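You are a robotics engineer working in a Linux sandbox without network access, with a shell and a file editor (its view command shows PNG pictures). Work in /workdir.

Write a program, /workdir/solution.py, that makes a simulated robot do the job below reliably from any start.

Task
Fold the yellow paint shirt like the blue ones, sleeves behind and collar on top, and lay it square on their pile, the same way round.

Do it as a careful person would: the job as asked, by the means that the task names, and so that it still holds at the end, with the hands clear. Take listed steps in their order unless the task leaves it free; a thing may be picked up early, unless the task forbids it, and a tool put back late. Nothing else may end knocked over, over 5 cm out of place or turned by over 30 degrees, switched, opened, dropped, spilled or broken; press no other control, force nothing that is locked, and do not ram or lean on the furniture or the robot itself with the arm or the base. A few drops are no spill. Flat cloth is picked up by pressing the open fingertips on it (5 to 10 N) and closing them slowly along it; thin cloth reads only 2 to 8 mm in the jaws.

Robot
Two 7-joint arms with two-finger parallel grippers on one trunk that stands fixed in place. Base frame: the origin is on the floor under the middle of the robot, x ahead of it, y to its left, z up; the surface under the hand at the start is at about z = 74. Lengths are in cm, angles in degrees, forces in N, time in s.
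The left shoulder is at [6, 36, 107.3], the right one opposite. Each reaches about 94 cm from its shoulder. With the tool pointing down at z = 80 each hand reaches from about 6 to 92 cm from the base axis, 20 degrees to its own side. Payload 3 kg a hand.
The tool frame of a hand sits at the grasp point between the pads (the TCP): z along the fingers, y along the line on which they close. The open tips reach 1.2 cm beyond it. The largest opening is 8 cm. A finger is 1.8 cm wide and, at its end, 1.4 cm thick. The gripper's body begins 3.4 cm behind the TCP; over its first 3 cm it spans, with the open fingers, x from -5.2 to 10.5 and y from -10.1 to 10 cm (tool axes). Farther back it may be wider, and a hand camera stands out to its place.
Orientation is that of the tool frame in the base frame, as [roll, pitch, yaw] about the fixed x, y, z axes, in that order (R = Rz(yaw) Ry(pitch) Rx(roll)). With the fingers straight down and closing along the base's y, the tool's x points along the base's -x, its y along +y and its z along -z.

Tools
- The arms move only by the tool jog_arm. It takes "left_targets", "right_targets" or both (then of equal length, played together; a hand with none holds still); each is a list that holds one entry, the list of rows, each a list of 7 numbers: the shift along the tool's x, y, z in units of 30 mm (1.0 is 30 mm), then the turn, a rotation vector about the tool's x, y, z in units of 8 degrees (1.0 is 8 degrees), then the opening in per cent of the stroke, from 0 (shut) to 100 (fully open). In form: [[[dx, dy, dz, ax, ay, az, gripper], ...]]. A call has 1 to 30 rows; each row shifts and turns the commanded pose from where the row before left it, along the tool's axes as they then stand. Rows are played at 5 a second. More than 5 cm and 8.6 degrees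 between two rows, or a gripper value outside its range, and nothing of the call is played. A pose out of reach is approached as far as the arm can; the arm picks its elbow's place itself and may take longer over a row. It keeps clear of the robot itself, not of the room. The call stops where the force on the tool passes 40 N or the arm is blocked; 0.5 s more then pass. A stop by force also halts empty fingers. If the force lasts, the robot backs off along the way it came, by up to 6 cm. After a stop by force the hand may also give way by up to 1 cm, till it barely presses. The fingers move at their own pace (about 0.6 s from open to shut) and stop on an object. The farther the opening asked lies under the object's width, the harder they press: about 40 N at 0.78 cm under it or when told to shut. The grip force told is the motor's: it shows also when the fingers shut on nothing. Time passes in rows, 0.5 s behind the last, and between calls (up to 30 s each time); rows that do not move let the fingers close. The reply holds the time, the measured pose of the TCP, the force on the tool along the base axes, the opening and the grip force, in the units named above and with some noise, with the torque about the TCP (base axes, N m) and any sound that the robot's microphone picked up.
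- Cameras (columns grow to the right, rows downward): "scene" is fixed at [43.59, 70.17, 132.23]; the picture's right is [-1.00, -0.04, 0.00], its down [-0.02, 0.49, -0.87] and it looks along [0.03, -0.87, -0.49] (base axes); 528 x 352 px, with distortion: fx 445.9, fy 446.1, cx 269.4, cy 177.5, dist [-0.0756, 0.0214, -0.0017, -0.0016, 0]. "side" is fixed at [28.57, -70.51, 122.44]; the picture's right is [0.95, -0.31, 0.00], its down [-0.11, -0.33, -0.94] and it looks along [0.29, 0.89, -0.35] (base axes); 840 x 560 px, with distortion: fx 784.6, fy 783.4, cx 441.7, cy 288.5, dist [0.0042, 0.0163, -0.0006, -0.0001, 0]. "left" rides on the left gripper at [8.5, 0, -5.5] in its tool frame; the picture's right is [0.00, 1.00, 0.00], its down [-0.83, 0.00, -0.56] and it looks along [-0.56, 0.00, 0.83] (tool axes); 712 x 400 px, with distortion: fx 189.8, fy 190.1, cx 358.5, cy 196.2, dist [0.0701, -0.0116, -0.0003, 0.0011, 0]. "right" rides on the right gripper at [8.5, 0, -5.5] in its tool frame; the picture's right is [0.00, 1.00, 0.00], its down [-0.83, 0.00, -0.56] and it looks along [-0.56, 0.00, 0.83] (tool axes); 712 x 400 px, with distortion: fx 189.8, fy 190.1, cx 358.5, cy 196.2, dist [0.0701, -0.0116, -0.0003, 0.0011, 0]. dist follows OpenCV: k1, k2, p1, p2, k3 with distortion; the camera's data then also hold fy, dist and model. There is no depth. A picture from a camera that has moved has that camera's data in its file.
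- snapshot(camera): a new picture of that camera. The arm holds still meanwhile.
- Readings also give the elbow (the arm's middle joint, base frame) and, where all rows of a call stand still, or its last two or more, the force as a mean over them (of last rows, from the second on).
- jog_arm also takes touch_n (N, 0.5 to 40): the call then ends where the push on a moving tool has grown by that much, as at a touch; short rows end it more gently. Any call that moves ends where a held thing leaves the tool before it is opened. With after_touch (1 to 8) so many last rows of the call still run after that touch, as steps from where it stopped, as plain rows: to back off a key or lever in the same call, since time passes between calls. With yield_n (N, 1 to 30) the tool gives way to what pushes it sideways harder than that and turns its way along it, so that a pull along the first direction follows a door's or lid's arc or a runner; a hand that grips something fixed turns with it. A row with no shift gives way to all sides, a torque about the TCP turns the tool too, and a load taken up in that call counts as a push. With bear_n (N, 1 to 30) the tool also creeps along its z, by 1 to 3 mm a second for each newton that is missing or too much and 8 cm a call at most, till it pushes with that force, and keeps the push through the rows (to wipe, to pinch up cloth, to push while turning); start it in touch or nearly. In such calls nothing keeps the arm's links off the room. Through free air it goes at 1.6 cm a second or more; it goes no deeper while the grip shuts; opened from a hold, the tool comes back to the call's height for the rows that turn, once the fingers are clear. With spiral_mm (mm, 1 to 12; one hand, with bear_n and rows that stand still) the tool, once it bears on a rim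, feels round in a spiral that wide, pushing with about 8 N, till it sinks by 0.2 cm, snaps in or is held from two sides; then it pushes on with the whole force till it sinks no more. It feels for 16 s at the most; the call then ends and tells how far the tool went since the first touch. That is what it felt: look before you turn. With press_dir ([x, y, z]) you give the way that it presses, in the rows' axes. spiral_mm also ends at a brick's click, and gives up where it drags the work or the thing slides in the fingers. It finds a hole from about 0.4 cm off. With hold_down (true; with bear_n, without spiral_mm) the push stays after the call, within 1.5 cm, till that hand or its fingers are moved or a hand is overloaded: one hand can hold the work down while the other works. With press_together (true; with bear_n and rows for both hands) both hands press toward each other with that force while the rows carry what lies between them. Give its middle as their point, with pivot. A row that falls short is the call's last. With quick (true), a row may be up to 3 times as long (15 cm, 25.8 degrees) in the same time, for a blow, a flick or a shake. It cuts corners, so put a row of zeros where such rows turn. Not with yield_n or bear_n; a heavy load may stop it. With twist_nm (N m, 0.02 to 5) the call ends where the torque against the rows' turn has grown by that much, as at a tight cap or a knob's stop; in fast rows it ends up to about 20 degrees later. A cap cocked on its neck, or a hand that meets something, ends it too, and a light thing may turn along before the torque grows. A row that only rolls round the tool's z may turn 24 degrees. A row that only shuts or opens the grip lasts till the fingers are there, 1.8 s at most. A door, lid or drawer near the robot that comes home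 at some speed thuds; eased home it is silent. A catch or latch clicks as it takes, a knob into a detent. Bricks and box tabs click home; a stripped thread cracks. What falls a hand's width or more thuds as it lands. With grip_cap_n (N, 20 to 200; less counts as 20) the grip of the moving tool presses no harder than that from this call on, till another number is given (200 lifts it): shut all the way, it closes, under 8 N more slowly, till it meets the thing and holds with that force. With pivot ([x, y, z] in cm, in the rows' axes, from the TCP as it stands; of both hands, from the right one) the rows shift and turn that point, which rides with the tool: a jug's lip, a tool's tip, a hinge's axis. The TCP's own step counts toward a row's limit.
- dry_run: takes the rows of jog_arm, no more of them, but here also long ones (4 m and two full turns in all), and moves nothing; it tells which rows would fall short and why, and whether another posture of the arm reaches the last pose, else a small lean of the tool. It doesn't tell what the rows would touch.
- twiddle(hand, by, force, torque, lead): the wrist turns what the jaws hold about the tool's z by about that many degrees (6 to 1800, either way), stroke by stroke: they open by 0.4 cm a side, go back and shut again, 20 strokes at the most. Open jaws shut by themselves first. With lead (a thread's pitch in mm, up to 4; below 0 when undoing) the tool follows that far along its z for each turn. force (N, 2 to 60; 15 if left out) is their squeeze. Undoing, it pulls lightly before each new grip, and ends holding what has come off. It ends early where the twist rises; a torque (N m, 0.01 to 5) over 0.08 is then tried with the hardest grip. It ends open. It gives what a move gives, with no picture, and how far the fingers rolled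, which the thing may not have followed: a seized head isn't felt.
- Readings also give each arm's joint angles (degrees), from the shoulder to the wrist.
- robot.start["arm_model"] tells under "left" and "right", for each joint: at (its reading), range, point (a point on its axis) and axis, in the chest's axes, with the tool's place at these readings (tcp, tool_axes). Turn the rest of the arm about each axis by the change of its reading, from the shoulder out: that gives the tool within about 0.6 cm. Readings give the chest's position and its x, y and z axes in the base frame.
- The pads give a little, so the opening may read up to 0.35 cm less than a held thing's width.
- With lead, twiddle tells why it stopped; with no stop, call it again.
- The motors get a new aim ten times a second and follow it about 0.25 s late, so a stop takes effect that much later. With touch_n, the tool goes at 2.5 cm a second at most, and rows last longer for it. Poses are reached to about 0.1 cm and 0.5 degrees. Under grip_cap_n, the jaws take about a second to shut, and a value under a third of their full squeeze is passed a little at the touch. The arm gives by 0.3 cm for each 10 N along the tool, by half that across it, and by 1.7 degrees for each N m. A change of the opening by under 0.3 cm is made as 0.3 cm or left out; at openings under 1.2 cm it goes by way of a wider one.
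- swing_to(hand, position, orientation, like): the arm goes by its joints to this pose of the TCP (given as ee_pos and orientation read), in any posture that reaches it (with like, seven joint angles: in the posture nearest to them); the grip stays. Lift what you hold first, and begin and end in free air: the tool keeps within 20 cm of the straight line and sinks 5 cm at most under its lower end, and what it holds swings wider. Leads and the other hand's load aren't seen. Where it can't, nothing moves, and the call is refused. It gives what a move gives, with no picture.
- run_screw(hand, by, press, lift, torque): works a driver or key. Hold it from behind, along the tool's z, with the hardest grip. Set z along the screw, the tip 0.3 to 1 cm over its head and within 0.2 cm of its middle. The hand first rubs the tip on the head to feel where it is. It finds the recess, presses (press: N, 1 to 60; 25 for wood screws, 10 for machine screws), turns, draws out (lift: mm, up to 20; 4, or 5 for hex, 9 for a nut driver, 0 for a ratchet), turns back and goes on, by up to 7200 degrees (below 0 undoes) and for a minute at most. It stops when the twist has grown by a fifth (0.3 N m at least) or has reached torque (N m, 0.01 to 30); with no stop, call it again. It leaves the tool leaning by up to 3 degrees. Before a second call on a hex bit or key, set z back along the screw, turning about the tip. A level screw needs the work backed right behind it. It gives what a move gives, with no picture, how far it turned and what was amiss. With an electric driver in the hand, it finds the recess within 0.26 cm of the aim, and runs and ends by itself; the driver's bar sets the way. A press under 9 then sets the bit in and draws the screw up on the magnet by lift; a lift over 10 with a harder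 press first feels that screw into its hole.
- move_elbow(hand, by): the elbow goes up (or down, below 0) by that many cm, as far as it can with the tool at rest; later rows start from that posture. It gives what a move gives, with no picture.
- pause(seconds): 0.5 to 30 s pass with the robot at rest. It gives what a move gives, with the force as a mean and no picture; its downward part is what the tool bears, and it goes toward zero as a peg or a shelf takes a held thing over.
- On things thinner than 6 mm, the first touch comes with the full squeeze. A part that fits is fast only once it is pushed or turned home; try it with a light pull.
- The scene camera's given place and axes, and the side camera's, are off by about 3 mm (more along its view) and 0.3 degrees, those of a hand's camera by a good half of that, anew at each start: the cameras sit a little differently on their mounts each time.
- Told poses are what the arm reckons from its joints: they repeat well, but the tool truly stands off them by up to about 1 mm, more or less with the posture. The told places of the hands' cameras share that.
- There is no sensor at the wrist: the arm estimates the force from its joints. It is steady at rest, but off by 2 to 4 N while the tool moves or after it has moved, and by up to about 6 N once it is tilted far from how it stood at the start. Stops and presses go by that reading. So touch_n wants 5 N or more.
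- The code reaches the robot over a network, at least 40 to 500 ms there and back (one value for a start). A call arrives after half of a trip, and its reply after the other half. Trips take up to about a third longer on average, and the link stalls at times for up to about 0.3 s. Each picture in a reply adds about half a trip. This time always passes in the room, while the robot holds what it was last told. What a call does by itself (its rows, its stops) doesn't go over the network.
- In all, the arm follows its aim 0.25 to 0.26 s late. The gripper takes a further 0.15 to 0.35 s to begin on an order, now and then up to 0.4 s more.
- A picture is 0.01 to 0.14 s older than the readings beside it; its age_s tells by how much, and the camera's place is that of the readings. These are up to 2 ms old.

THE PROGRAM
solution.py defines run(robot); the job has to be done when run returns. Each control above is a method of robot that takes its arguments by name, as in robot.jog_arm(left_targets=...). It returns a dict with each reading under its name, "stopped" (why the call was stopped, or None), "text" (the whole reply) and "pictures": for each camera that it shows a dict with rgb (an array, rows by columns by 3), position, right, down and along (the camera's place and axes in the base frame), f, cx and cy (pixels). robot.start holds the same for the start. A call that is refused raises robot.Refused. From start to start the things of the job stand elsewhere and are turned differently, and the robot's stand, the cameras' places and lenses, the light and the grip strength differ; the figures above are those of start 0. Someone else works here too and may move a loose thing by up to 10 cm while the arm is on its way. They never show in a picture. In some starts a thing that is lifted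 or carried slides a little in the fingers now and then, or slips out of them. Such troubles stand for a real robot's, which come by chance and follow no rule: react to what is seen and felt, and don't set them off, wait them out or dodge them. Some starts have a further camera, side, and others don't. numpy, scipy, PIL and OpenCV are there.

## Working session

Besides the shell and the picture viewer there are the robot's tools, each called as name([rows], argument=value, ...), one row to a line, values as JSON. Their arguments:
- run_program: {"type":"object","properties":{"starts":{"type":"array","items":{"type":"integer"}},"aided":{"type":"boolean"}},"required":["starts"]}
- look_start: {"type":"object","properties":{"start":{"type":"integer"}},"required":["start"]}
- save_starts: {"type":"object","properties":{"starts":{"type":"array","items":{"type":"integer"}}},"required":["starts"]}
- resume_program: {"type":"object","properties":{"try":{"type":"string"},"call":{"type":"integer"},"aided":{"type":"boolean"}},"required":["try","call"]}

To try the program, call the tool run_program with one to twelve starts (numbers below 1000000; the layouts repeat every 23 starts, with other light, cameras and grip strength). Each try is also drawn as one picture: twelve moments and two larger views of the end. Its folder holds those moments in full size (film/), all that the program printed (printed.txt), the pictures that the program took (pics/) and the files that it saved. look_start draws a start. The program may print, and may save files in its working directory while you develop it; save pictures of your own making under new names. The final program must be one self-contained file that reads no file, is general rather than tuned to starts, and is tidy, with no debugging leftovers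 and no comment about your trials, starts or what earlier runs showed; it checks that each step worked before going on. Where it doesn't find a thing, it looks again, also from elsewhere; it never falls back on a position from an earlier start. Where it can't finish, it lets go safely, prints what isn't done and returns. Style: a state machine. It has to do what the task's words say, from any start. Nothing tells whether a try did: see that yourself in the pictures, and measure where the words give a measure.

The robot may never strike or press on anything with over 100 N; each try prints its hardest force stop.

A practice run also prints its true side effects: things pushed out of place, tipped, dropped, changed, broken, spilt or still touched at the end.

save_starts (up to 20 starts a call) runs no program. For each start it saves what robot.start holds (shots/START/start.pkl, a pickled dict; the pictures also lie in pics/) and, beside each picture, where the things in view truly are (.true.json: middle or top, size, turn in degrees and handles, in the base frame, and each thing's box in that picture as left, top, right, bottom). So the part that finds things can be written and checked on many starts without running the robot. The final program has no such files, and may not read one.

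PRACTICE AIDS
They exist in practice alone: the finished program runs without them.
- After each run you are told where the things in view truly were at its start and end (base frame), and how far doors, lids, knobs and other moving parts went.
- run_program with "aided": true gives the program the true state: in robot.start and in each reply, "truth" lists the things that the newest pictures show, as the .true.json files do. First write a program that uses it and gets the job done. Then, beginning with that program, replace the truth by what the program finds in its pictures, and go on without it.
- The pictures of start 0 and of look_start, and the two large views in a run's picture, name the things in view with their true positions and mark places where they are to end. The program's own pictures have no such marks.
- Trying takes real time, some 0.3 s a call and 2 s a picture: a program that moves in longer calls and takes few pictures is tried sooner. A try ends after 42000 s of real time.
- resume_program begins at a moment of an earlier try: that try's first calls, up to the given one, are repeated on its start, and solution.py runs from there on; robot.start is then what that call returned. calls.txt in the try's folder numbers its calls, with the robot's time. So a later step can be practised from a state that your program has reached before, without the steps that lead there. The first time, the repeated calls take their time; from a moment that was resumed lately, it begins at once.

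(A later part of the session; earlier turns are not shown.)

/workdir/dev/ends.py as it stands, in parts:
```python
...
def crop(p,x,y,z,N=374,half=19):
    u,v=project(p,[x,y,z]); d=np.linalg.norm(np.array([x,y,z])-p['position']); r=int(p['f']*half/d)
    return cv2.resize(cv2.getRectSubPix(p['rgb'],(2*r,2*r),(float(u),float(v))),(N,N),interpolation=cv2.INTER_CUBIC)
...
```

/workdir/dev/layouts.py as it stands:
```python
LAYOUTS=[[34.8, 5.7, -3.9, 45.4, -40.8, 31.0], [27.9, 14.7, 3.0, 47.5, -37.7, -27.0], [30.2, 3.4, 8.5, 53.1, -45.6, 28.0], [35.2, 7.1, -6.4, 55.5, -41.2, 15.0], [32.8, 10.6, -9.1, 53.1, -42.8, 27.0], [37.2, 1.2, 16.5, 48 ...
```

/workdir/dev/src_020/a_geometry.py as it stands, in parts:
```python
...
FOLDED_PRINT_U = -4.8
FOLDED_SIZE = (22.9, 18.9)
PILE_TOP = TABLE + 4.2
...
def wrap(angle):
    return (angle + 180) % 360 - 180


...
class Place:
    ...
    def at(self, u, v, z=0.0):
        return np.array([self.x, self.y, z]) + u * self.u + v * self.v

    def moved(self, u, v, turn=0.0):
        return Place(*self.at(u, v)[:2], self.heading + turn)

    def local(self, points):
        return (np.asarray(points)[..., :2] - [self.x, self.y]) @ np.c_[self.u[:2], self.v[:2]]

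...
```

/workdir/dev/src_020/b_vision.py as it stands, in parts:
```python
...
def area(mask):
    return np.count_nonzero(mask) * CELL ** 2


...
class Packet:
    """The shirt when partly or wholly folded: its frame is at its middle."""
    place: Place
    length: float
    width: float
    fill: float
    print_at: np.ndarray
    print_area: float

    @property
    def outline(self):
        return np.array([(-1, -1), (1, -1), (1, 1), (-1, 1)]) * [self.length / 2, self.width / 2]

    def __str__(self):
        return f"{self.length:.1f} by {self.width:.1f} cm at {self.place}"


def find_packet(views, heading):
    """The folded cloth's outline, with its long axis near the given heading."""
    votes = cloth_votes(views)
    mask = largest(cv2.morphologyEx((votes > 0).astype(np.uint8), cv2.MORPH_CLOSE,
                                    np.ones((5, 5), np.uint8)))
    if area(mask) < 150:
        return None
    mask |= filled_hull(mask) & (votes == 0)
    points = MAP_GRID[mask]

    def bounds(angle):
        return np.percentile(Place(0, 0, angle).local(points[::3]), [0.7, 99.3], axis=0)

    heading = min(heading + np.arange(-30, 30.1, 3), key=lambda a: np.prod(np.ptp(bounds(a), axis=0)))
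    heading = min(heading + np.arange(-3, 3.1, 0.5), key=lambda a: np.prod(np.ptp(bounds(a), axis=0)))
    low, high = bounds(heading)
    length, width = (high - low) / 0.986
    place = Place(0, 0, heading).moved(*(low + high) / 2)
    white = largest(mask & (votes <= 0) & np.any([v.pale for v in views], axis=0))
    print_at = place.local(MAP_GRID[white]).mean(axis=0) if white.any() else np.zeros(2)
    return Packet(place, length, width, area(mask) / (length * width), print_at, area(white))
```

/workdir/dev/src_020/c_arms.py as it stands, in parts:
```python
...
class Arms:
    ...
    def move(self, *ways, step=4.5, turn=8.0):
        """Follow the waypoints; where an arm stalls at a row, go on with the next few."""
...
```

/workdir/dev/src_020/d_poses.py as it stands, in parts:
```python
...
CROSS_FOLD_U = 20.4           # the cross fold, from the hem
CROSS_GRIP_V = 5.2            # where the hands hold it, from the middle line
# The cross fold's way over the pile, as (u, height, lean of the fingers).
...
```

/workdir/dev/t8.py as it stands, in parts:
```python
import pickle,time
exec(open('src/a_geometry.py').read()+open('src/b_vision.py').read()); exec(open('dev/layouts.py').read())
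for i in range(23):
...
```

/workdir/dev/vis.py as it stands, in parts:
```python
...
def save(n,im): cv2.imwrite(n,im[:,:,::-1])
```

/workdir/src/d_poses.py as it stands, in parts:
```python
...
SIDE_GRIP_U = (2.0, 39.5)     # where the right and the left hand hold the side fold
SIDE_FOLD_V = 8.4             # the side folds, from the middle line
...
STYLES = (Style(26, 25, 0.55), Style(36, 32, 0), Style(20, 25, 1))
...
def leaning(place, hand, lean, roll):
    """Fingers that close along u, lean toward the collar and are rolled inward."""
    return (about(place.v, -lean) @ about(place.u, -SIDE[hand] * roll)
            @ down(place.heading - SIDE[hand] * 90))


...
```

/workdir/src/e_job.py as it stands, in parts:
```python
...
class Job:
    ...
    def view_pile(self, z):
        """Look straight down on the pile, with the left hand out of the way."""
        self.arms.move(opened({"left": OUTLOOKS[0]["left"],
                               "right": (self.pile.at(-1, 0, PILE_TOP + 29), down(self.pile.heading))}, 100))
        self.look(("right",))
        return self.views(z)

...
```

```bash
cd /workdir && cat src/c_arms.py src/d_poses.py
```

```text
# ---------------------------------------------------------------- arms

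HOLDS_CLOTH = 0.15       # the least jaw gap with cloth in it


class Trouble(Exception):
    """A step did not work."""


class Arms:
    """Both arms, moved through waypoints: dicts of hand -> (position, rotation[, opening])."""

    def __init__(self, robot):
        self.robot, self.reading = robot, robot.start
        self.opening = {h: 0.0 if self.gap(h) < 1.2 else min(100.0, self.gap(h) / 0.08) for h in HANDS}

    def gap(self, hand):
        return self.reading[hand + "_finger_gap"]

    def holds(self, hand):
        return self.opening[hand] == 0 and self.gap(hand) >= HOLDS_CLOTH

    def position(self, hand):
        return np.array(self.reading[hand + "_ee_pos"], float)

    def rotation(self, hand):
        return Rotation.from_euler("xyz", self.reading[hand + "_orientation"], degrees=True).as_matrix()

    def pose(self, hand):
        return self.position(hand), self.rotation(hand)

    def raised(self, hand, z):
        return np.append(self.position(hand)[:2], z), self.rotation(hand)

    def rows(self, hand, poses, limited=True):
        position, rotation = self.pose(hand)
        rows = []
        for goal, turned, opening in poses:
            shift = rotation.T @ (goal - position)
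            turn = Rotation.from_matrix(rotation.T @ turned).as_rotvec(degrees=True)
            if limited:
                shift *= min(1, 4.9 / max(np.linalg.norm(shift), 1e-9))
                turn *= min(1, 8.5 / max(np.linalg.norm(turn), 1e-9))
            rows.append([float(n) for n in (*shift / 3, *turn / 8, np.clip(opening, 0, 100))])
            position = position + rotation @ shift
            rotation = rotation @ Rotation.from_rotvec(turn, degrees=True).as_matrix()
        return [rows]

    def tracks(self, ways, step, turn):
        """The waypoints cut into rows of at most that step and turn."""
        now = {h: (*self.pose(h), self.opening[h]) for h in ways[0]}
        tracks = {h: [] for h in now}
        for way in ways:
            goal = {h: (*way[h], now[h][2])[:3] for h in now}
            spin = {h: Rotation.from_matrix(now[h][1].T @ goal[h][1]).as_rotvec() for h in now}
            count = int(np.ceil(max(max(np.linalg.norm(goal[h][0] - now[h][0]) / step,
                                        np.degrees(np.linalg.norm(spin[h])) / turn, 1) for h in now)))
            for h, (position, rotation, opening) in now.items():
                tracks[h] += [(position + t * (goal[h][0] - position),
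                               rotation @ Rotation.from_rotvec(t * spin[h]).as_matrix(),
                               opening + t * (goal[h][2] - opening))
                              for t in np.arange(1, count + 1) / count]
            now = goal
        return tracks

    def move(self, *ways, step=4.5, turn=8.0):
        """Follow the waypoints; where an arm stalls at a row, go on with the next few."""
        tracks, stalls = self.tracks(ways, step, turn), 0
        while True:
            part = {h: track[:30] for h, track in tracks.items()}
            self.jog({h: self.rows(h, poses) for h, poses in part.items()})
            stopped = self.reading["stopped"]
            if any(self.opening[h] == 0 and not self.holds(h) for h in part):
                raise Trouble("the shirt slipped out of the fingers")
            if stopped and "near the" not in stopped and "left the tool" not in stopped:
                raise Trouble(stopped)
            misses = np.max([[np.linalg.norm(self.position(h) - pose[0]) for pose in poses]
                             for h, poses in part.items()], axis=0)
            arrived = misses[-1] < 1.2 and not stopped
            stalls += not arrived
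            if stalls > 3:
                raise Trouble(f"a move ended {misses[-1]:.1f} cm short")
            done = len(misses) if arrived else min(misses.argmin() + 1, len(misses) - 1)
            tracks = {h: track[done:] for h, track in tracks.items()}
            if not all(tracks.values()):
                return

    def grip(self, hands, opening, rows=1, **options):
        self.jog({h: [[[0.0] * 6 + [float(o)] for o in np.linspace(self.opening[h], opening, rows + 1)[1:]]]
                  for h in hands}, **options)

    def jog(self, rows, **options):
        self.reading = self.robot.jog_arm(**{h + "_targets": r for h, r in rows.items()}, **options)
        for hand, played in rows.items():
            self.opening[hand] = played[0][-1][6]

    def reaches(self, *ways):
        rows = {h + "_targets": self.rows(h, [(*way[h][:2], 50) for way in ways], limited=False)
                for h in ways[0]}
        return "fall short" not in self.robot.dry_run(**rows)["text"]


# ---------------------------------------------------------------- hand poses

SHOULDER = {"left": np.array([6, 36, 107.3]), "right": np.array([6, -36, 107.3])}
SIDE = {"left": 1, "right": -1}
HAND_LENGTH, WRIST_OFFSET = 20.7, 8.8
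LONGEST_ARM, SHORTEST_ARM = 71.1, 36.5     # from shoulder to wrist, with a margin

SIDE_GRIP_U = (2.0, 39.5)     # where the right and the left hand hold the side fold
SIDE_FOLD_V = 8.4             # the side folds, from the middle line
TAPER = 0.55                  # their angle to it, as the shoulders spread a little in the air
CROSS_FOLD_U = 20.4           # the cross fold, from the hem
CROSS_GRIP_V = 6.3            # where the hands hold it, from the middle line
# The cross fold's way over the pile, as (u, height, lean of the fingers).
LOOKING = (2, 24, 40)
LAYING = ((10.5, 23, 50), (9.5, 20, 50), (3.5, 15, 45), (-4, 7, 35), (-6.8, 4.3, 32), (-8.5, 2.8, 30))
LEAVING = ((-9.8, 4.2, 28), (-9, 9, 25))


@dataclass
class Style:
    """One of several postures for two hands that work close together."""
    left_roll: float
    right_roll: float
    lean: float


STYLES = (Style(26, 25, 0.55), Style(36, 32, 0), Style(20, 25, 1))


def along_side(line, z, tilt=0.0):
    """The hands at the two ends of a side fold, cameras outward, fingers tilted to the left."""
    half = (SIDE_GRIP_U[1] - SIDE_GRIP_U[0]) / 2
    return {"left": (line.at(half, 0, z), about(line.u, tilt) @ down(line.heading - 180)),
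            "right": (line.at(-half, 0, z), about(line.u, tilt) @ down(line.heading))}


def leaning(place, hand, lean, roll):
    """Fingers that close along u, lean toward the collar and are rolled inward."""
    return (about(place.v, -lean) @ about(place.u, -SIDE[hand] * roll)
            @ down(place.heading - SIDE[hand] * 90))


def across(line, z):
    """The hands on the cross fold, cameras outward and rolled apart."""
    return {h: (line.at(0, SIDE[h] * CROSS_GRIP_V, z), leaning(line, h, 0, 15)) for h in HANDS}


def from_shoulder(hand, position, rotation):
    """The vector from the shoulder to the back of the hand."""
    return position - HAND_LENGTH * rotation[:, 2] - SHOULDER[hand]


def stretch(hand, position, rotation):
    """The least distance from shoulder to wrist that this pose allows."""
    arm = from_shoulder(hand, position, rotation)
    along = arm @ rotation[:, 2]
    return np.hypot(along, np.sqrt(arm @ arm - along ** 2) - WRIST_OFFSET)


def left_over_pile(pile, point, style):
    """The left hand rolled as far as its reach needs, and by how much it must still be set back."""
    u, height, lean = point
    lean = lean if height > 10 else lean * style.lean
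    for back in np.arange(0, 25, 0.25):
        for roll in np.linspace(style.left_roll, 42, 7):
            pose = pile.at(u - back, CROSS_GRIP_V, PILE_TOP + height), leaning(pile, "left", lean, roll)
            if stretch("left", *pose) <= LONGEST_ARM:
                return pose, back
    return pose, back


def over_pile(pile, point, style):
    """The cross fold held over the pile."""
    u, height, lean = point
    left, back = left_over_pile(pile, point, style)
    position = pile.at(u - back, -CROSS_GRIP_V, PILE_TOP + height)
    for right_lean in np.linspace(min(lean, 30), 0, 13):
        right = position, leaning(pile, "right", right_lean, style.right_roll)
        if np.linalg.norm(from_shoulder("right", *right)) >= SHORTEST_ARM:
            break
    return {"left": left, "right": right}


def shortfall(pile):
    """By how much the left hand falls short of the way over the pile."""
    return max(left_over_pile(pile, point, STYLES[0])[1] for point in LAYING)


def opened(way, opening):
    return {hand: (*pose[:2], opening) for hand, pose in way.items()}
```

```bash
cd /workdir && cat src/e_job.py
```

```text
# ---------------------------------------------------------------- the job

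HOLDS_FLAPS = 0.5        # the least jaw gap with the folded-in sides caught as well
BOARD = Place(50, 33, 3)     # where both arms can draw the shirt out to the right
OUTLOOKS = (
    {"left": (np.array([50, 32, 104]), down(-90)), "right": (np.array([43, -38, 106]), down(0))},
    {"left": (np.array([54, 18, 108]), down(-60)), "right": (np.array([52, -46, 106]), down(70))},
    {"left": (np.array([60, 36, 106]), down(-110)), "right": (np.array([50, -10, 106]), down(60))},
)
MOST_SETBACKS, MOST_SLIDES = 5, 3


class Job:
    """A state machine: each state is a method that returns the next one.

    survey -> take_side -> fold_sides -> take_middle -> carry -> aim -> lay -> check -> finish
    A pile beyond the left hand's reach is slid nearer by fetch_pile and back by finish.
    Any Trouble leads through let_go back to survey, which tells from the
    pictures how far the work has come.
    """

    def __init__(self, robot):
        self.robot, self.arms = robot, Arms(robot)
        self.pictures = {camera: robot.start["pictures"][camera] for camera in HANDS}
        self.splits = {}
        self.pile = self.strip = None
        self.line = self.footprint = None      # the next fold line, and the cloth's outline and place
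        self.home = None        # where a fetched pile belongs
        self.seat = None        # the pile's place as seen from the shirt on it
        self.style = STYLES[0]
        self.setbacks = self.doubts = self.refolds = self.aims = self.fetches = self.returns = 0
        self.undone = "the yellow shirt is not folded"

    # ------------------------------------------------------------ helpers

    def look(self, cameras=HANDS):
        self.pictures = {c: self.robot.snapshot(camera=c)["pictures"][c] for c in cameras}

    def views(self, z):
        for camera, picture in self.pictures.items():
            self.splits[camera] = self.splits.get(camera) or hue_split(picture)
        known = [split for split in self.splits.values() if split] or [36.5]
        return [TopView(p, self.splits[c] or known[0], z) for c, p in self.pictures.items()]

    def view_pile(self, z):
        """Look straight down on the pile, with the left hand out of the way."""
        self.arms.move(opened({"left": OUTLOOKS[0]["left"],
                               "right": (self.pile.at(-1, 0, PILE_TOP + 29), down(self.pile.heading))}, 100))
        self.look(("right",))
        return self.views(z)

    def locate_pile(self):
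        pile, shown = find_pile(self.view_pile(PILE_TOP - 0.7))
        if shown < 0.7:
            raise Trouble("the pile is not where it was seen")
        self.pile = pile

    def confirm_cloth(self):
        self.look()
        if self.doubts < 3 and not lies_at(self.views(TABLE + 0.5), *self.footprint):
            self.doubts += 1
            raise Trouble("the shirt no longer lies where it was seen")

    def pinch(self, least_gap):
        """Close the fingertips slowly along the cloth; if they catch too little, spread it again."""
        arms, opening = self.arms, self.arms.opening["left"]
        arms.grip(HANDS, opening, rows=6, bear_n=7.5)
        arms.grip(HANDS, 0, rows=4, bear_n=7.5)
        if arms.reading["stopped"] or max(map(arms.gap, HANDS)) > 1.2:
            arms.grip(HANDS, 0, rows=2, bear_n=7.5)
        if min(map(arms.gap, HANDS)) < least_gap:
            arms.grip(HANDS, opening, rows=10, bear_n=7.5)
            raise Trouble("the fingers caught too little cloth")

    def slide_pile(self, goal):
        """Push the pile sideways to the goal, with both fingertips of the right hand at its foot."""
        start = goal.local(self.pile.at(0, 0))[1]
        side = np.sign(start)
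        rotation = leaning(goal, "right", 0, 15 if side < 0 else -32)

        def beside(v, gap, height):
            return {"right": (goal.at(0, v + side * (10.3 + gap), TABLE + height), rotation, 100)}

        self.arms.move(beside(start, 4.5, 20))
        self.arms.move(beside(start, 4.5, 4), beside(start, 3.5, 1.75), step=2.5)
        self.arms.move(beside(0, 0, 1.75), step=0.7)
        self.pile = goal
        self.arms.move(beside(0, 4, 3), beside(0, 4.5, 20), step=3)

    def over_pile(self, *points):
        return [over_pile(self.pile, point, self.style) for point in points]

    def choose_style(self, *ways_before):
        for self.style in STYLES:
            if self.arms.reaches(*ways_before, *self.over_pile(LOOKING, *LAYING, *LEAVING)):
                return True
        self.style = STYLES[0]
        return False

    def way_to_pile(self):
        return across(self.line, TABLE + 27), across(Place(58, -5, self.pile.heading / 2), TABLE + 28)

    def pile_is_away(self):
        return self.home is not None and self.pile.differs(self.home, 3, 15)

    def recognise(self):
        """The state that goes on from how the shirt lies in the pictures, if any."""
        shirt, match = find_shirt(self.views(TABLE + 0.3))
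        if match > 0.88:
            self.line = shirt.moved(np.mean(SIDE_GRIP_U), SIDE_FOLD_V, -TAPER)
            self.footprint = SHIRT, shirt
            return self.take_side
        cloth = find_packet(self.views(TABLE + 0.7), 0)
        if cloth is None:
            return None
        if not cloth.place.differs(self.pile, 12, 180):
            return self.check
        if not (40 < cloth.length < 48 and cloth.print_area > 30 and cloth.print_at[0] > 2):
            return None
        self.strip, self.footprint = cloth, (cloth.outline, cloth.place)
        neat = 16.6 < cloth.width < 20.5 and cloth.fill > 0.94 and abs(cloth.print_at[1]) < 1.8
        if neat or self.refolds >= 2:
            return self.take_middle
        print(f"The sides are not folded evenly ({cloth}); folding them again.")
        self.refolds += 1
        self.line = cloth.place.moved(np.mean(SIDE_GRIP_U) - cloth.length / 2, cloth.width / 2 - 1.5)
        return self.take_side

    # ------------------------------------------------------------ states

    def survey(self):
        """Find the pile and the shirt, from further places while one of them is unclear."""
        best, state = 0.5, None
        for outlook in OUTLOOKS if self.setbacks else (None, *OUTLOOKS):
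            if outlook:
                self.arms.move(opened(outlook, 100))
                self.look()
            pile, shown = find_pile(self.views(PILE_TOP - 0.7))
            if shown > best:
                self.pile, best = pile, shown
            if self.pile:
                state = self.recognise() or state
            if state and (best > 0.85 or state == self.check):
                break
        if not state:
            self.undone += ": it does not lie flat in view" if self.pile else ": the pile is not in view"
        return state or self.finish

    def take_side(self):
        """Pinch the left fold line at the hem and at the shoulder."""
        line = self.line
        self.arms.move({"left": (np.array([58, 25, 98]), down(-90), 50),
                        "right": (np.array([42, -10, 98]), down(line.heading), 50)},
                       along_side(line, TABLE + 12))
        self.confirm_cloth()
        self.arms.move(along_side(line, TABLE + 2.1))
        self.pinch(HOLDS_CLOTH)
        self.arms.move(along_side(line, TABLE + 6), step=3)
        return self.fold_sides

    def fold_sides(self):
        """Let the left side fall behind, draw the shirt out face down and turn it back over the right side."""
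        def held(right, height, tilt=0, turn=0):
            return along_side(BOARD.moved(0, -right, turn), TABLE + height, tilt)

        def turned_back(short, height):
            return held(end + short, height, turn=-4 * TAPER)

        pile_edge = max(self.pile.at(*corner)[1] for corner in FOLDED)
        far = BOARD.y - np.clip(pile_edge + 6, -10, -2)
        end = far + 1.6 - 4 * SIDE_FOLD_V
        self.arms.move(along_side(self.line.moved(0, -4), TABLE + 26), held(3, 37, 20), held(0, 37, 20), step=3)
        self.arms.move(held(2, 35.5, 20), held(8, 32, 20), held(far - 6, 8), held(far, 3.5), step=2.2)
        self.arms.move(held(far - 7, 9.5), turned_back(6, 9.5), turned_back(1, 4.2), turned_back(0, 2.6), step=2.2)
        self.arms.move(opened(turned_back(-0.3, 2.7), 30))
        middle = BOARD.moved(1.5, -end - SIDE_FOLD_V)
        self.arms.move(turned_back(-1.7, 4), turned_back(-1.7, 12),
                       {h: (middle.at(0, 17 * SIDE[h], TABLE + 30), leaning(middle, h, 0, 0), 100) for h in HANDS})
        self.look()
        self.undone = "the yellow shirt is only partly folded"
        state = self.recognise()
        if not state:
            raise Trouble("the shirt does not lie as a strip")
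        return state

    def fetch_pile(self):
        """Slide the pile to the left till both hands can reach over it."""
        self.fetches += 1
        self.locate_pile()
        self.home = self.home or self.pile
        goals = [self.pile.moved(0, shift) for shift in range(4, 21)]
        self.slide_pile(next((goal for goal in goals if shortfall(goal) < 1), goals[-1]))
        self.locate_pile()
        return self.take_middle

    def take_middle(self):
        """Pinch the cross fold through all its layers."""
        self.line = line = self.strip.place.moved(CROSS_FOLD_U - self.strip.length / 2, 0)
        reachable = shortfall(self.pile) < 2.8
        if reachable:
            self.arms.move(opened(across(line, TABLE + 15), 90))
            reachable = self.choose_style(*self.way_to_pile())
        if not reachable and self.fetches < MOST_SLIDES:
            return self.fetch_pile
        if not reachable:
            self.undone += ": the pile is out of reach"
            return self.finish
        self.confirm_cloth()
        self.arms.move(across(line, TABLE + 2.6))
        self.pinch(HOLDS_FLAPS if self.setbacks < 3 else HOLDS_CLOTH)
        return self.carry

    def carry(self):
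        """Lift the strip, so that it hangs folded in half, and bring it over the pile."""
        lifted, halfway = self.way_to_pile()
        self.arms.move(lifted, step=2.5)
        self.arms.move(halfway, *self.over_pile(LOOKING), step=3.5, turn=6)
        self.aims = 0
        return self.aim

    def aim(self):
        """Look at the pile once more, and follow it if it has been moved."""
        self.aims += 1
        self.look()
        seen, shown = find_pile(self.views(PILE_TOP - 0.7), self.pile)
        if shown > 0.3 and not seen.differs(self.pile, 1.5, 6):
            self.pile = self.pile.halfway_to(seen)
            return self.lay
        if self.aims > 4:
            raise Trouble("the pile cannot be seen clearly")
        if shown > 0.3:
            self.pile = seen
            self.choose_style()
        self.arms.move(*self.over_pile(LOOKING if shown > 0.3 else (LOOKING[0] - 4 * self.aims, 30, 30)), step=3, turn=6)
        return self.aim

    def lay(self):
        """Set the collar end down and lay the fold back to the pile's near edge."""
        self.arms.move(*self.over_pile(*LAYING), step=2)
        self.undone = "the yellow shirt does not lie neatly on the pile"
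        self.arms.move(opened(*self.over_pile(LAYING[-1]), 35))
        self.arms.move(*self.over_pile(*LEAVING), step=2)
        pile = self.pile
        self.arms.move({"left": (np.array([pile.x, pile.y + 24, PILE_TOP + 20]), leaning(pile, "left", 15, 25)),
                        "right": (pile.at(-3, -10, PILE_TOP + 20), leaning(pile, "right", 0, 10))})
        return self.check

    def check(self):
        """Measure the folded shirt against the pile, with the hands clear."""
        views = self.view_pile(PILE_TOP + 1.0)
        packet = find_packet(views, self.pile.heading)
        if packet is None:
            raise Trouble("the shirt is not on the pile")
        if self.seat:
            self.pile = packet.place.moved(*self.seat)
        self.seat = (*packet.place.local(self.pile.at(0, 0)), self.pile.heading - packet.place.heading)
        faults = faults_of(packet, self.pile, area(largest(views[0].blue)))
        self.undone = f"the yellow shirt is on the pile, but {' and '.join(faults)}" if faults else None
        print(f"The folded shirt measures {packet}; the pile is at {self.pile}.")
        return self.finish

    def finish(self):
        """Slide a fetched pile back to where it stood, and leave the hands clear."""
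        self.withdraw()
        if not self.pile_is_away() or self.returns >= MOST_SLIDES:
            return None
        self.returns += 1
        self.slide_pile(self.home)
        if self.seat:
            return self.check
        self.locate_pile()
        return self.finish

    def let_go(self):
        """Put down what the hands hold, and look at things anew."""
        arms = self.arms
        shut = [h for h in HANDS if arms.opening[h] == 0]
        if any(map(arms.holds, shut)):
            near_pile = any(np.linalg.norm(self.pile.local(arms.position(h))) < 25 for h in shut)
            floor = (PILE_TOP if near_pile else TABLE) + 5
            with suppress(Trouble):
                arms.move({h: arms.raised(h, min(floor, arms.position(h)[2])) for h in shut}, step=3)
        if shut:
            arms.grip(shut, 50, rows=2)
        self.withdraw()
        return self.survey if self.setbacks <= MOST_SETBACKS else self.finish

    def withdraw(self):
        """Lift the hands clear of the table."""
        arms = self.arms
        low = [h for h in HANDS if arms.position(h)[2] < TABLE + 20]
        if low:
            with suppress(Trouble):
                arms.move({h: arms.raised(h, TABLE + 22) for h in low})


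def faults_of(packet, pile, uncovered):
    """In what the folded shirt differs from those under it."""
    size = np.array([packet.length, packet.width])
    edges = np.abs(pile.local(packet.place.at(0, 0))) + np.abs(size - FOLDED_SIZE) / 2
    tests = {"it is not of the pile's size": np.abs(size - FOLDED_SIZE).max() > 2.5,
             "it is off the pile's edges": edges.max() > 2.5 or uncovered > 60,
             "it lies askew": abs(wrap(packet.place.heading - pile.heading)) > 8,
             "it is not smooth and square": packet.fill < 0.9 or packet.print_area < 75}
    return [fault for fault, failed in tests.items() if failed]


def run(robot):
    job = Job(robot)
    state = job.survey
    while state:
        try:
            state = state()
        except (Trouble, robot.Refused) as trouble:
            print(f"Setback in {state.__name__}: {trouble}.")
            job.setbacks += 1
            state = job.let_go if job.setbacks <= MOST_SETBACKS + 1 else None
    undone = "; ".join(filter(None, [job.undone, job.pile_is_away() and "the pile is not back in its place"]))
    print(f"Not done: {undone}." if undone else "Done: the yellow shirt lies folded on the pile.")
```

```bash
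cd /workdir && cat dev/meas.py dev/tops.py dev/debug.py; cat dev/endpiles.json; python3 - <<'E'
from PIL import Image
import glob
fs=sorted(glob.glob('runs/022_start1164/pics/*.png'))
ims=[Image.open(f).crop((220,20,500,260)).resize((560,480),Image.LANCZOS) for f in fs]
W=Image.new('RGB',(560*3,960))
for i,m in enumerate(ims): W.paste(m,((i%3)*560,(i//3)*480))
W.save('dev/m1.png')
E
```

```text
# meas.py runs... : full extents of the laid shirt in the true pile's frame, from the last top view
import sys,glob,json,re; sys.path.insert(0,'dev'); sys.path.insert(0,'.')
from vis import load
import numpy as np
ns={}; exec(''.join(open(f'src/{n}.py').read() for n in ('a_geometry','b_vision')),ns); globals().update({k:v for k,v in ns.items() if not k.startswith('__')})
exec(open('dev/layouts.py').read()); END=json.load(open('dev/endpiles.json'))
R=[]
for d in sorted(sum([glob.glob(f'runs/{r}') for r in sys.argv[1:]],[])):
    run,s=re.findall(r'\d+',d)[:2]; L=END.get(f'{run}_{s}',LAYOUTS[int(s)%23][3:]); pile=Place(*L)
    p=load(sorted(glob.glob(d+'/pics/*right.png'))[-1]); v=TopView(p,hue_split(p) or 36.5,79.5)
    m=largest(v.yellow); q=pile.local(MAP_GRID[m]); lo,hi=q.min(0)-.1,q.max(0)+.1
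    w=lambda a,b:np.ptp(q[(q[:,0]>a)&(q[:,0]<b),1])+.2
    k=find_packet([v],pile.heading); e=np.r_[lo,hi]-[-11.45,-9.45,11.45,9.45]
    R.append([*(hi-lo),w(-9,-5),w(4,10),k.place.heading-pile.heading,np.abs(e).max(),k.fill])
    print(d[5:].ljust(17),'L%-2d size %.1f x %.1f  fold w %.1f shoulder w %.1f skew %4.1f worst edge %.1f fill %.2f'%(int(s)%23,*R[-1]),' edges near/right/far/left',np.round(e,1))
print('mean',np.round(np.mean(R,0),2),'sd',np.round(np.std(R,0),2))
# tops.py run starts... : last top view in the frame of the pile's true end place (parsed from log or given file)
import sys,glob,re,json; sys.path.insert(0,'dev')
from ends import *
run=sys.argv[1]; cols=[]
END=json.load(open('dev/endpiles.json'))
for s in sys.argv[2:]:
    d=f'runs/{run}_start{s}'; fs=sorted(glob.glob(d+'/pics/*right.png')); L=END.get(f'{run}_{s}',LAYOUTS[int(s)%23][3:])
    im=np.ascontiguousarray(own(load(fs[-1]),*L,79.2,17,14)); cv2.putText(im,d[5:],(4,14),0,.5,(255,255,255)); cols.append(im)
while len(cols)%4: cols.append(cols[0]*0)
save('dev/m1.png',np.vstack([np.hstack(cols[k:k+4]) for k in range(0,len(cols),4)]))


# ---- dev logging
_LOG=open('log.txt','w')
def _log(*a,**k): print(*a,file=_LOG,flush=True)
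class _Spy:
    def __init__(s, robot): s._r = robot; s.n = 0; s.lastT = None
    def __getattr__(s, k):
        f = getattr(s._r, k)
        if k in ('start', 'Refused'): return f
        def g(**kw):
            r = f(**kw); s.n += 1
            if k == 'dry_run': _log(f'  [{s.n}] dry', r['text'][:200].replace('\n', ' / ')); return r
            if k != 'snapshot':
                _log(f'  [{s.n}]', r['t'], *[f'{a}={b}' for a, b in kw.items() if 'targets' not in a], r['stopped'] or '',
                      *[f"| {h[0]} {np.round(r[h+'_ee_pos'],1).tolist()} Fz{r[h+'_ft_force'][2]} g{r[h+'_finger_gap']}" for h in HANDS], flush=True)
                extra = [l for l in r['text'].split('\n') if not l.startswith(('left', 'right', 'chest', 't:', 'stops so'))]
                if extra: _log('     ', extra)
            elif 'truth' in r:
                y = [t for t in r['truth'] if 'yellow' in t['name']]
                if y and (s.lastT != s.n - 1): _log(f'  [{s.n}] T', *[f"{a}={b}" for a, b in y[0].items() if a not in ('name', 'lies_open')])
                if y: s.lastT = s.n
            return r
        return g
_run = run
def run(robot): _run(_Spy(robot))
def _traced(name,show):
    f=globals()[name]
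    def g(*a,**k):
        r=f(*a,**k); _log('   >',name,show(r,*a)); return r
    globals()[name]=g
def _gain(r,views,outline,place):
    sc=cloth_score(cloth_votes(views),outline); b=best_place(sc,place.pose)
    return r,np.round([sc(place.pose)[0],sc(b.pose)[0]-sc(place.pose)[0],*place.local(b.at(0,0)),b.heading-place.heading],1)
_traced('lies_at',_gain)
_traced('find_shirt',lambda r,*a:f'{r[0]} {r[1]:.2f}')
_traced('find_pile',lambda r,*a:f'{r[0]} {r[1]:.2f}')
_traced('find_packet',lambda r,*a:r and f'{r} fill {r.fill:.2f} print {r.print_area:.0f} {np.round(r.print_at,1)}')
_traced('faults_of',lambda r,p,q,b:(r,np.round(q.local(p.place.at(0,0)),1),b))
_check=Job.check
def check(self):
    r=_check(self)
    for c in ('side','scene'):
        with suppress(Exception): self.robot.snapshot(camera=c)
    return r
Job.check=check
{"020_1164": [53.1, -46.7, -19], "020_1165": [60.0, -51.1, 3], "020_460014": [53.2, -46.9, -19], "020_460015": [60.4, -51.2, 2], "021_1164": [53.2, -46.7, -19]}
```

View /workdir/dev/m1.png

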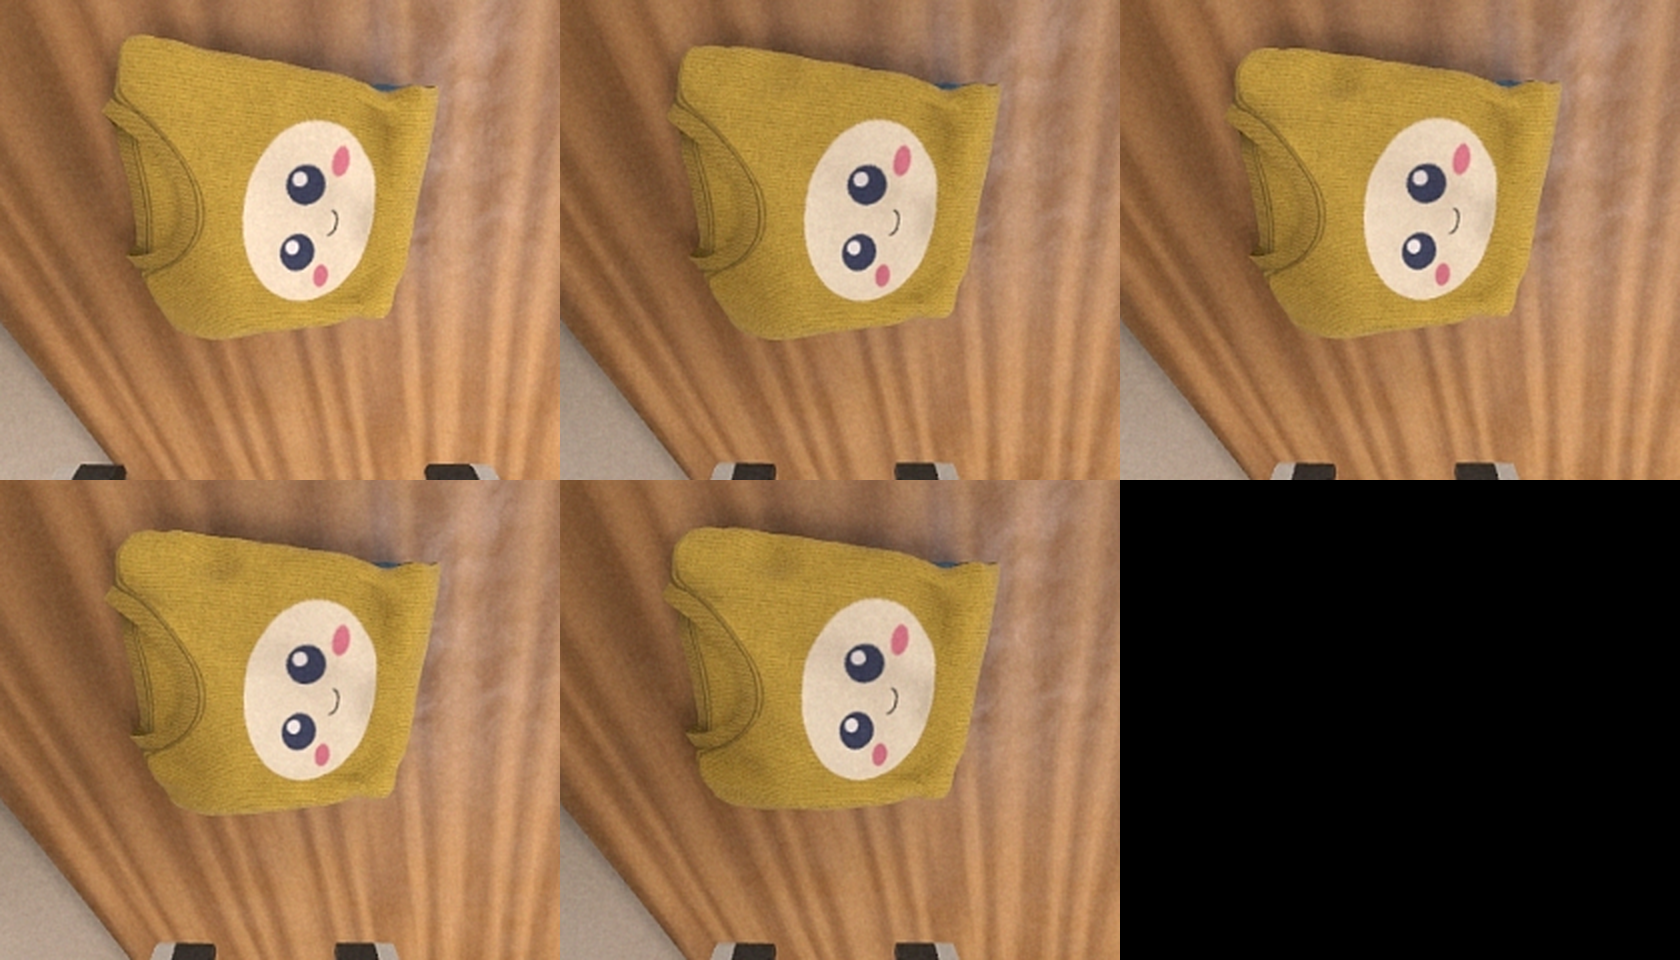

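View /workdir/runs/022_start1164/film.png

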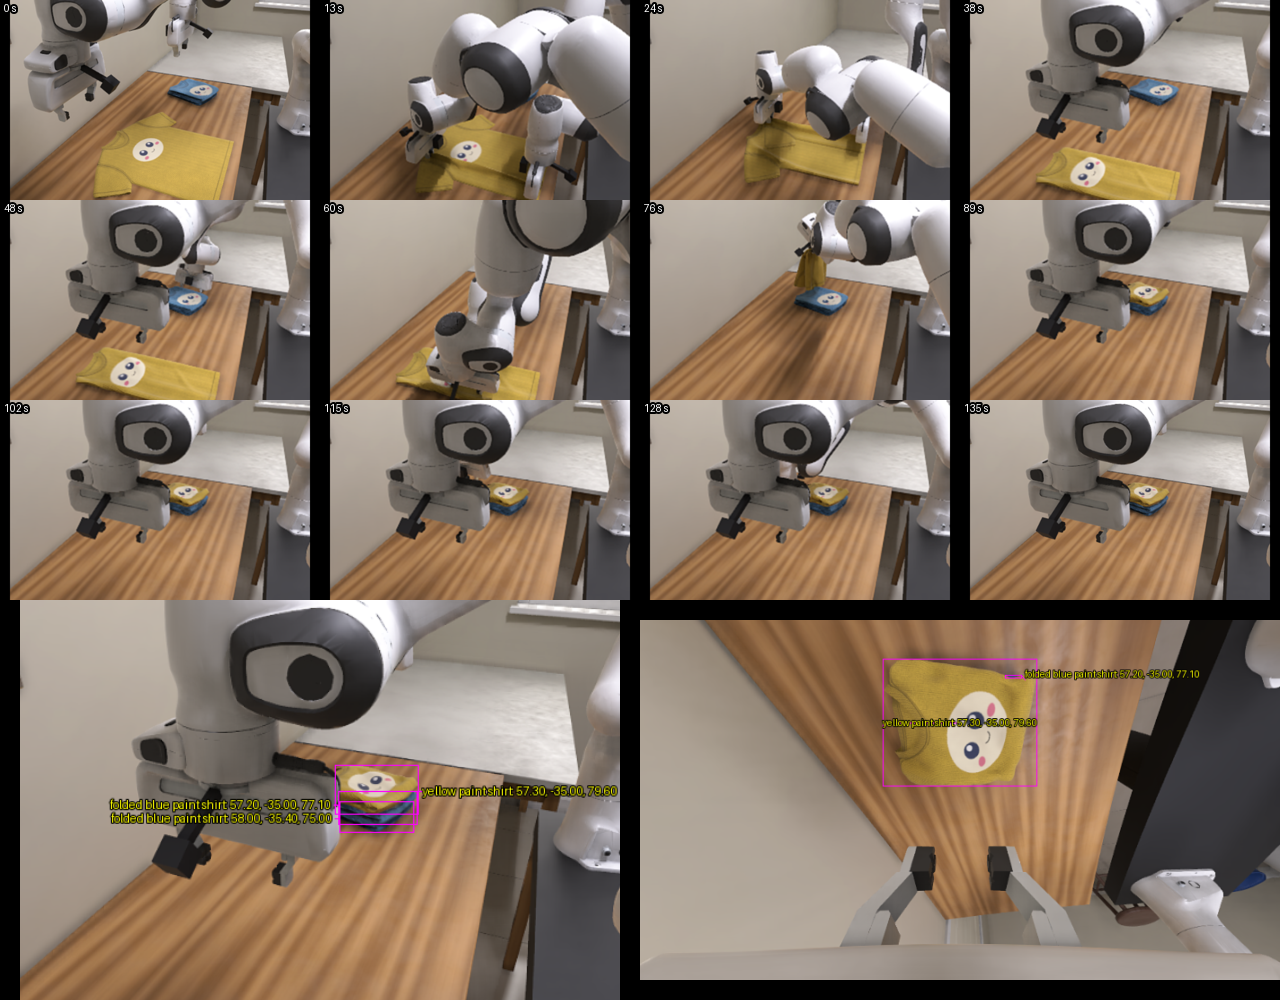

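```bash
cd /workdir && cat dev/layouts.py dev/var.py dev/e8.py dev/tab.py; cp -r src dev/src_021
```

```text
LAYOUTS=[[34.8, 5.7, -3.9, 45.4, -40.8, 31.0], [27.9, 14.7, 3.0, 47.5, -37.7, -27.0], [30.2, 3.4, 8.5, 53.1, -45.6, 28.0], [35.2, 7.1, -6.4, 55.5, -41.2, 15.0], [32.8, 10.6, -9.1, 53.1, -42.8, 27.0], [37.2, 1.2, 16.5, 48.1, -35.0, -27.0], [26.5, 1.3, -1.8, 43.7, -43.1, -4.0], [37.0, 1.9, 21.3, 49.5, -37.3, 25.0], [33.2, 9.4, -9.7, 52.9, -41.6, -3.0], [34.5, 20.2, -19.4, 47.5, -37.7, 0.0], [28.1, -7.2, -1.5, 43.3, -48.7, -5.0], [32.0, 11.5, -12.4, 50.0, -44.2, -10.0], [30.8, 5.8, -5.4, 45.1, -36.7, -10.0], [29.1, 2.8, 1.8, 51.4, -38.4, 1.0], [29.1, 3.0, -1.0, 54.1, -46.3, -17.0], [31.1, 0.3, 0.9, 60.7, -50.6, 5.0], [27.6, 1.0, 1.9, 53.8, -41.3, 26.0], [30.4, 14.8, 0.2, 53.7, -36.7, -23.0], [32.7, 4.7, -9.9, 47.0, -44.4, 13.0], [34.2, 10.0, 2.7, 52.8, -39.5, -18.0], [30.6, 11.6, -9.2, 42.6, -40.3, 15.0], [34.5, -7.4, 3.3, 42.6, -40.2, 3.0], [34.4, 3.0, 11.2, 51.5, -39.3, -20.0]]

def fail_pinch():
    f=Job.pinch; n=[0]
    def pinch(self,least):
        if least==HOLDS_FLAPS and not n[0]: n[0]=1; least=5
        f(self,least)
    Job.pinch=pinch
def force_refold():
    f=find_packet; n=[0]
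    def g(views,h):
        r=f(views,h)
        if r and r.length>40 and not n[0]: n[0]=1; r.fill=0.9
        return r
    globals()['find_packet']=g
def false_pile(dx,dy,a):
    f=Job.carry
    def carry(self):
        if not self.setbacks: self.pile=Place(self.pile.x+dx,self.pile.y+dy,self.pile.heading+a)
        return f(self)
    Job.carry=carry
def false_shirt():
    f=Job.take_side
    def take_side(self):
        if not self.setbacks:
            sh=lambda p:Place(p.x+3,p.y-5,p.heading)
            self.line=sh(self.line); self.footprint=(SHIRT,sh(self.footprint[1]))
        return f(self)
    Job.take_side=take_side
VARIANTS={4:fail_pinch,6:fail_pinch,8:force_refold,9:force_refold,12:lambda:false_pile(7,-6,12),
          13:lambda:false_pile(-6,7,-10),20:false_shirt}
_run2=run
def run(robot):
    b=max([t for t in robot.start['truth'] if 'blue' in t['name']],key=lambda t:t['centre'][2])
    i=int(np.argmin([np.hypot(L[3]-b['centre'][0],L[4]-b['centre'][1])+abs(L[5]-b['yaw']-90) for L in LAYOUTS]))
    _log('layout',i); VARIANTS.get(i,lambda:0)()
    _run2(robot)

import re
def dry(A,ways):
    rows={h+'_targets':A.rows(h,[(*w[h][:2],50) for w in ways],limited=False) for h in ways[0]}
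    t=A.robot.dry_run(**rows)['text'].replace('\n',' / ')
    t=re.sub(r'; (another|no clear)[^/]*','',t).replace(' hand would fall short','').replace('the arm would meet','meet').replace('every row is in reach','OK')
    return t[:260]
def run(robot):
    A=Arms(robot); f=open('log.txt','w')
    line=Place(49.5,12,0)
    A.move({"left":(np.array([58,25,98]),down(-90),50),"right":(np.array([42,-10,98]),down(0),50)},along_side(line,TABLE+12))
    for bx in (49.5,50.5,52):
      for y,tilt in ((33,0),(33,20),(35,25),(30,0)):
        b=Place(bx,y,3)
        print(bx,y,tilt,dry(A,[along_side(line,TABLE+26,-4),along_side(b,TABLE+37,-3,tilt),along_side(b,TABLE+37,0,tilt),along_side(b,TABLE+32,-8,tilt),along_side(b,TABLE+8,-y-4),along_side(b,TABLE+3.5,-y-10)]),file=f,flush=True)
    s=Place(51,15.5,3)
    A.move(across(s,TABLE+30,{'left':17,'right':-17}),across(s,TABLE+14,BOTH))
    for i,(*_,px,py,a) in enumerate(LAYOUTS):
        pl=Place(px,py,a); print(i,(px,py,a),file=f)
        for st in STYLES:
            ways=[across(s,TABLE+27,BOTH),across(Place(58,-5,a/2),TABLE+28,BOTH)]+[over_pile(pl,p,BOTH,st) for p in (LOOKING,*LAYING,*LEAVING)]
            print('   ',st,np.round([pl.local(ways[k]['right'][0])[0] for k in (4,8)],1),dry(A,ways),file=f,flush=True)
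import sys,glob,re
for d in sorted(sum([glob.glob(f'runs/{r}_start*') for r in sys.argv[1:]],[])):
    try: L=open(d+'/log.txt').read().split('\n')
    except: continue
    b=[l for l in L if 'bear_n' in l]; g=lambda l:re.findall(r' g([\d.]+)',l); z=lambda l:re.findall(r', ([\d.]+)\] Fz([-\d.]+)',l)
    pk=[re.findall(r'[-\d.]+',l) for l in L if 'find_packet' in l and 'by' in l]
    fin=[p for p in pk if float(p[0])<30]; st=[p for p in pk if float(p[0])>30]
    pl=[re.findall(r'[-\d.]+',l) for l in L if 'find_pile (' in l]
    if not fin or len(b)<4: print(d[5:],'-'); continue
    print(d[5:].ljust(16),'L',int(d.split('start')[1])%23,'side',g(b[1]),'mid',g(b[-1]),z(b[-2]),'strip',st[-1][1],st[-1][-1],'end',fin[0][0],fin[0][1],'fill',fin[0][5],'pv',fin[0][-1],'skew %.1f'%(float(fin[0][4])-float(pl[-1][2])))
```

```bash
cd /workdir && python3 - <<'E'
import re
def sub(fn, a, b):
    s=open(fn).read(); assert s.count(a)==1,(fn,a,s.count(a)); open(fn,'w').write(s.replace(a,b))
sub('src/d_poses.py','CROSS_GRIP_V = 6.3','CROSS_GRIP_V = 5.2')
sub('src/b_vision.py','''    print_area: float

''','''    print_area: float
    points: np.ndarray      # all of its cloth, in the base frame

''')
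sub('src/b_vision.py','print_at, area(white))','print_at, area(white), points)')
sub('src/e_job.py','''        self.line = cloth.place.moved(np.mean(SIDE_GRIP_U) - cloth.length / 2, cloth.width / 2 - 1.5)
''','''        self.line = cloth.place.moved(np.mean(SIDE_GRIP_U) - cloth.length / 2,
                                      min(cloth.print_at[1] + SIDE_FOLD_V, cloth.width / 2 - 0.3))
''')
sub('src/e_job.py','''        views = self.view_pile(PILE_TOP + 1.0)
''','''        views = self.view_pile(PILE_TOP + 1.2)
''')
sub('src/e_job.py','''        print(f"The folded shirt measures {packet}; the pile is at {self.pile}.")
        return self.finish
''','''        print(f"The folded shirt measures {packet}; the pile is at {self.pile}.")
        cloth = self.pile.local(packet.points)
        self.bulge = cloth[np.abs(cloth[:, 1]).argmax()]
        overhang = abs(self.bulge[1]) - FOLDED_SIZE[1] / 2
        return self.pat if MOST_OVERHANG < overhang < 5 and self.pats < MOST_PATS else self.finish

    def pat(self):
        """Push in a side that bulges over the pile's edge, with the fingertips just above the pile."""
        self.pats += 1
        u, side = np.clip(self.bulge[0], -6.5, 6.5), np.sign(self.bulge[1])
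        rotation, clear = leaning(self.pile, "right", 0, -15 * side), abs(self.bulge[1]) + 3

        def beside(v, height):
            return {"right": (self.pile.at(u, side * v, PILE_TOP + height), rotation, 40)}

        self.arms.move(beside(clear, 12))
        self.arms.move(beside(clear, 1.8), step=2.5)
        self.seat = None
        self.arms.move(beside(PAT_V, 1.8), step=0.7)
        self.arms.move(beside(clear, 2.3), beside(clear, 14), step=2)
        return self.check
''')
sub('src/e_job.py','''MOST_SETBACKS, MOST_SLIDES = 5, 3
''','''MOST_OVERHANG = 0.9      # how far a side of the laid shirt may stand over the pile's edge
PAT_V = 7.9              # how far in a side is patted, as it springs back a little
MOST_SETBACKS, MOST_SLIDES, MOST_PATS = 5, 3, 4
''')
sub('src/e_job.py','''        self.style = STYLES[0]
        self.setbacks = self.doubts = self.refolds = self.aims = self.fetches = self.returns = 0
''','''        self.bulge = None       # the laid shirt's outermost point, in the pile's frame
        self.style = STYLES[0]
        self.setbacks = self.doubts = self.refolds = self.aims = self.pats = self.fetches = self.returns = 0
''')
s=open('src/e_job.py').read()
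a=s.index('    size = np.array([packet.length, packet.width])'); b=s.index('    return [fault for')
s=s[:a]+'''    cloth, half = pile.local(packet.points), np.array(FOLDED_SIZE) / 2
    low, high = cloth.min(axis=0), cloth.max(axis=0)
    tests = {"it is not of the pile's size": np.abs(high - low - FOLDED_SIZE).max() > 2.5,
             "it is off the pile's edges": np.abs([low + half, high - half]).max() > 2.5 or uncovered > 60,
             "it lies askew": abs(wrap(packet.place.heading - pile.heading)) > 8,
             "it is not smooth and square": packet.fill < 0.9 or packet.print_area < 75,
             "its front is off centre": np.linalg.norm(packet.print_at - [FOLDED_PRINT_U, 0]) > 2.5}
'''+s[b:]
open('src/e_job.py','w').write(s)
E
grep -h "find_packet" runs/02[01]_*/log.txt | awk '$3<30' | sed 's/.*fill/fill/' | head -50
```

```text
fill 0.97 print 117 [-2.2  0.5]
fill 0.97 print 114 [-2.3  0.6]
fill 0.98 print 114 [-2.3  0.2]
fill 0.99 print 118 [-2.4  0.1]
fill 0.96 print 112 [-2.2  0.1]
fill 0.93 print 113 [-2.1 -0.7]
fill 0.93 print 112 [-2.2 -0.7]
fill 0.98 print 123 [-1. -0.]
fill 0.98 print 122 [-1.1 -0.1]
fill 0.96 print 114 [-2.  -0.3]
fill 0.98 print 116 [-2.3  0.7]
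fill 0.96 print 114 [-2.5  1.1]
fill 0.97 print 114 [-2.2  0.3]
fill 0.97 print 114 [-2.2 -0. ]
fill 0.97 print 112 [-1.9  0.4]
fill 0.97 print 111 [-2.   0.2]
fill 0.96 print 111 [-1.9  0.1]
fill 0.97 print 111 [-1.9 -0.2]
fill 0.96 print 116 [-2.3  0.7]
fill 0.96 print 110 [-3.   0.6]
fill 0.94 print 110 [-3.  -0.4]
fill 0.91 print 109 [-2.8  3.1]
fill 0.96 print 113 [-2.3  0.7]
fill 0.98 print 118 [-2.5  0.5]
fill 0.97 print 115 [-2.6  0.4]
fill 0.96 print 117 [-2.4  0.4]
fill 0.97 print 124 [-1.8 -0.3]
fill 0.95 print 118 [-2.5 -0.2]
fill 0.96 print 117 [-1.9 -0.2]
```

```bash
cd /workdir && grep -h "find_packet" runs/020_*/log.txt | awk '$3>30' | head -8; grep -n "PRINT_U" src/*.py; python3 dev/tops.py 020 1150 1151 1153 1155 1157 1164 1165 1167 1169 1171 460014 460015; ls runs/020_start1164/pics
```

```text
   > find_packet 43.2 by 17.3 cm at (51.8, 15.5) at 2.5 degrees fill 1.00 print 98 [6.8 0.5]
   > find_packet 43.7 by 18.0 cm at (52.2, 15.5) at 4.0 degrees fill 0.99 print 102 [7.1 0.5]
   > find_packet 43.3 by 17.5 cm at (52.5, 15.6) at 4.0 degrees fill 0.99 print 99 [6.9 0.2]
   > find_packet 43.5 by 18.4 cm at (52.1, 15.5) at 4.0 degrees fill 0.98 print 100 [6.9 0.1]
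   > find_packet 43.4 by 18.2 cm at (52.0, 15.7) at 2.0 degrees fill 0.99 print 101 [ 6.9 -0.2]
   > find_packet 43.4 by 17.7 cm at (51.8, 15.7) at 4.0 degrees fill 1.00 print 100 [6.9 0.4]
   > find_packet 44.6 by 18.7 cm at (51.2, 15.7) at 1.5 degrees fill 0.99 print 105 [7.4 0.3]
   > find_packet 43.7 by 18.5 cm at (51.5, 15.5) at 2.0 degrees fill 0.99 print 102 [7.  0.6]
src/a_geometry.py:37:PRINT_U = 28.4
src/a_geometry.py:40:FOLDED_PRINT_U = -4.8
src/b_vision.py:167:    rim, emblem = densified(FOLDED, 0.7), ellipse(FOLDED_PRINT_U, 5.1, 6.6)
src/e_job.py:328:             "its front is off centre": np.linalg.norm(packet.print_at - [FOLDED_PRINT_U, 0]) > 2.5}
000_left.json
000_left.png
000_right.json
000_right.png
000_scene.json
000_scene.png
000_side.json
000_side.png
003_left.json
003_left.png
004_right.json
004_right.png
018_left.json
018_left.png
019_right.json
019_right.png
022_right.json
022_right.png
031_right.json
031_right.png
034_left.json
034_left.png
035_right.json
035_right.png
044_left.json
044_left.png
045_right.json
045_right.png
053_right.json
053_right.png
054_side.json
054_side.png
055_scene.json
055_scene.png
064_right.json
064_right.png
065_side.json
065_side.png
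066_scene.json
066_scene.png
```

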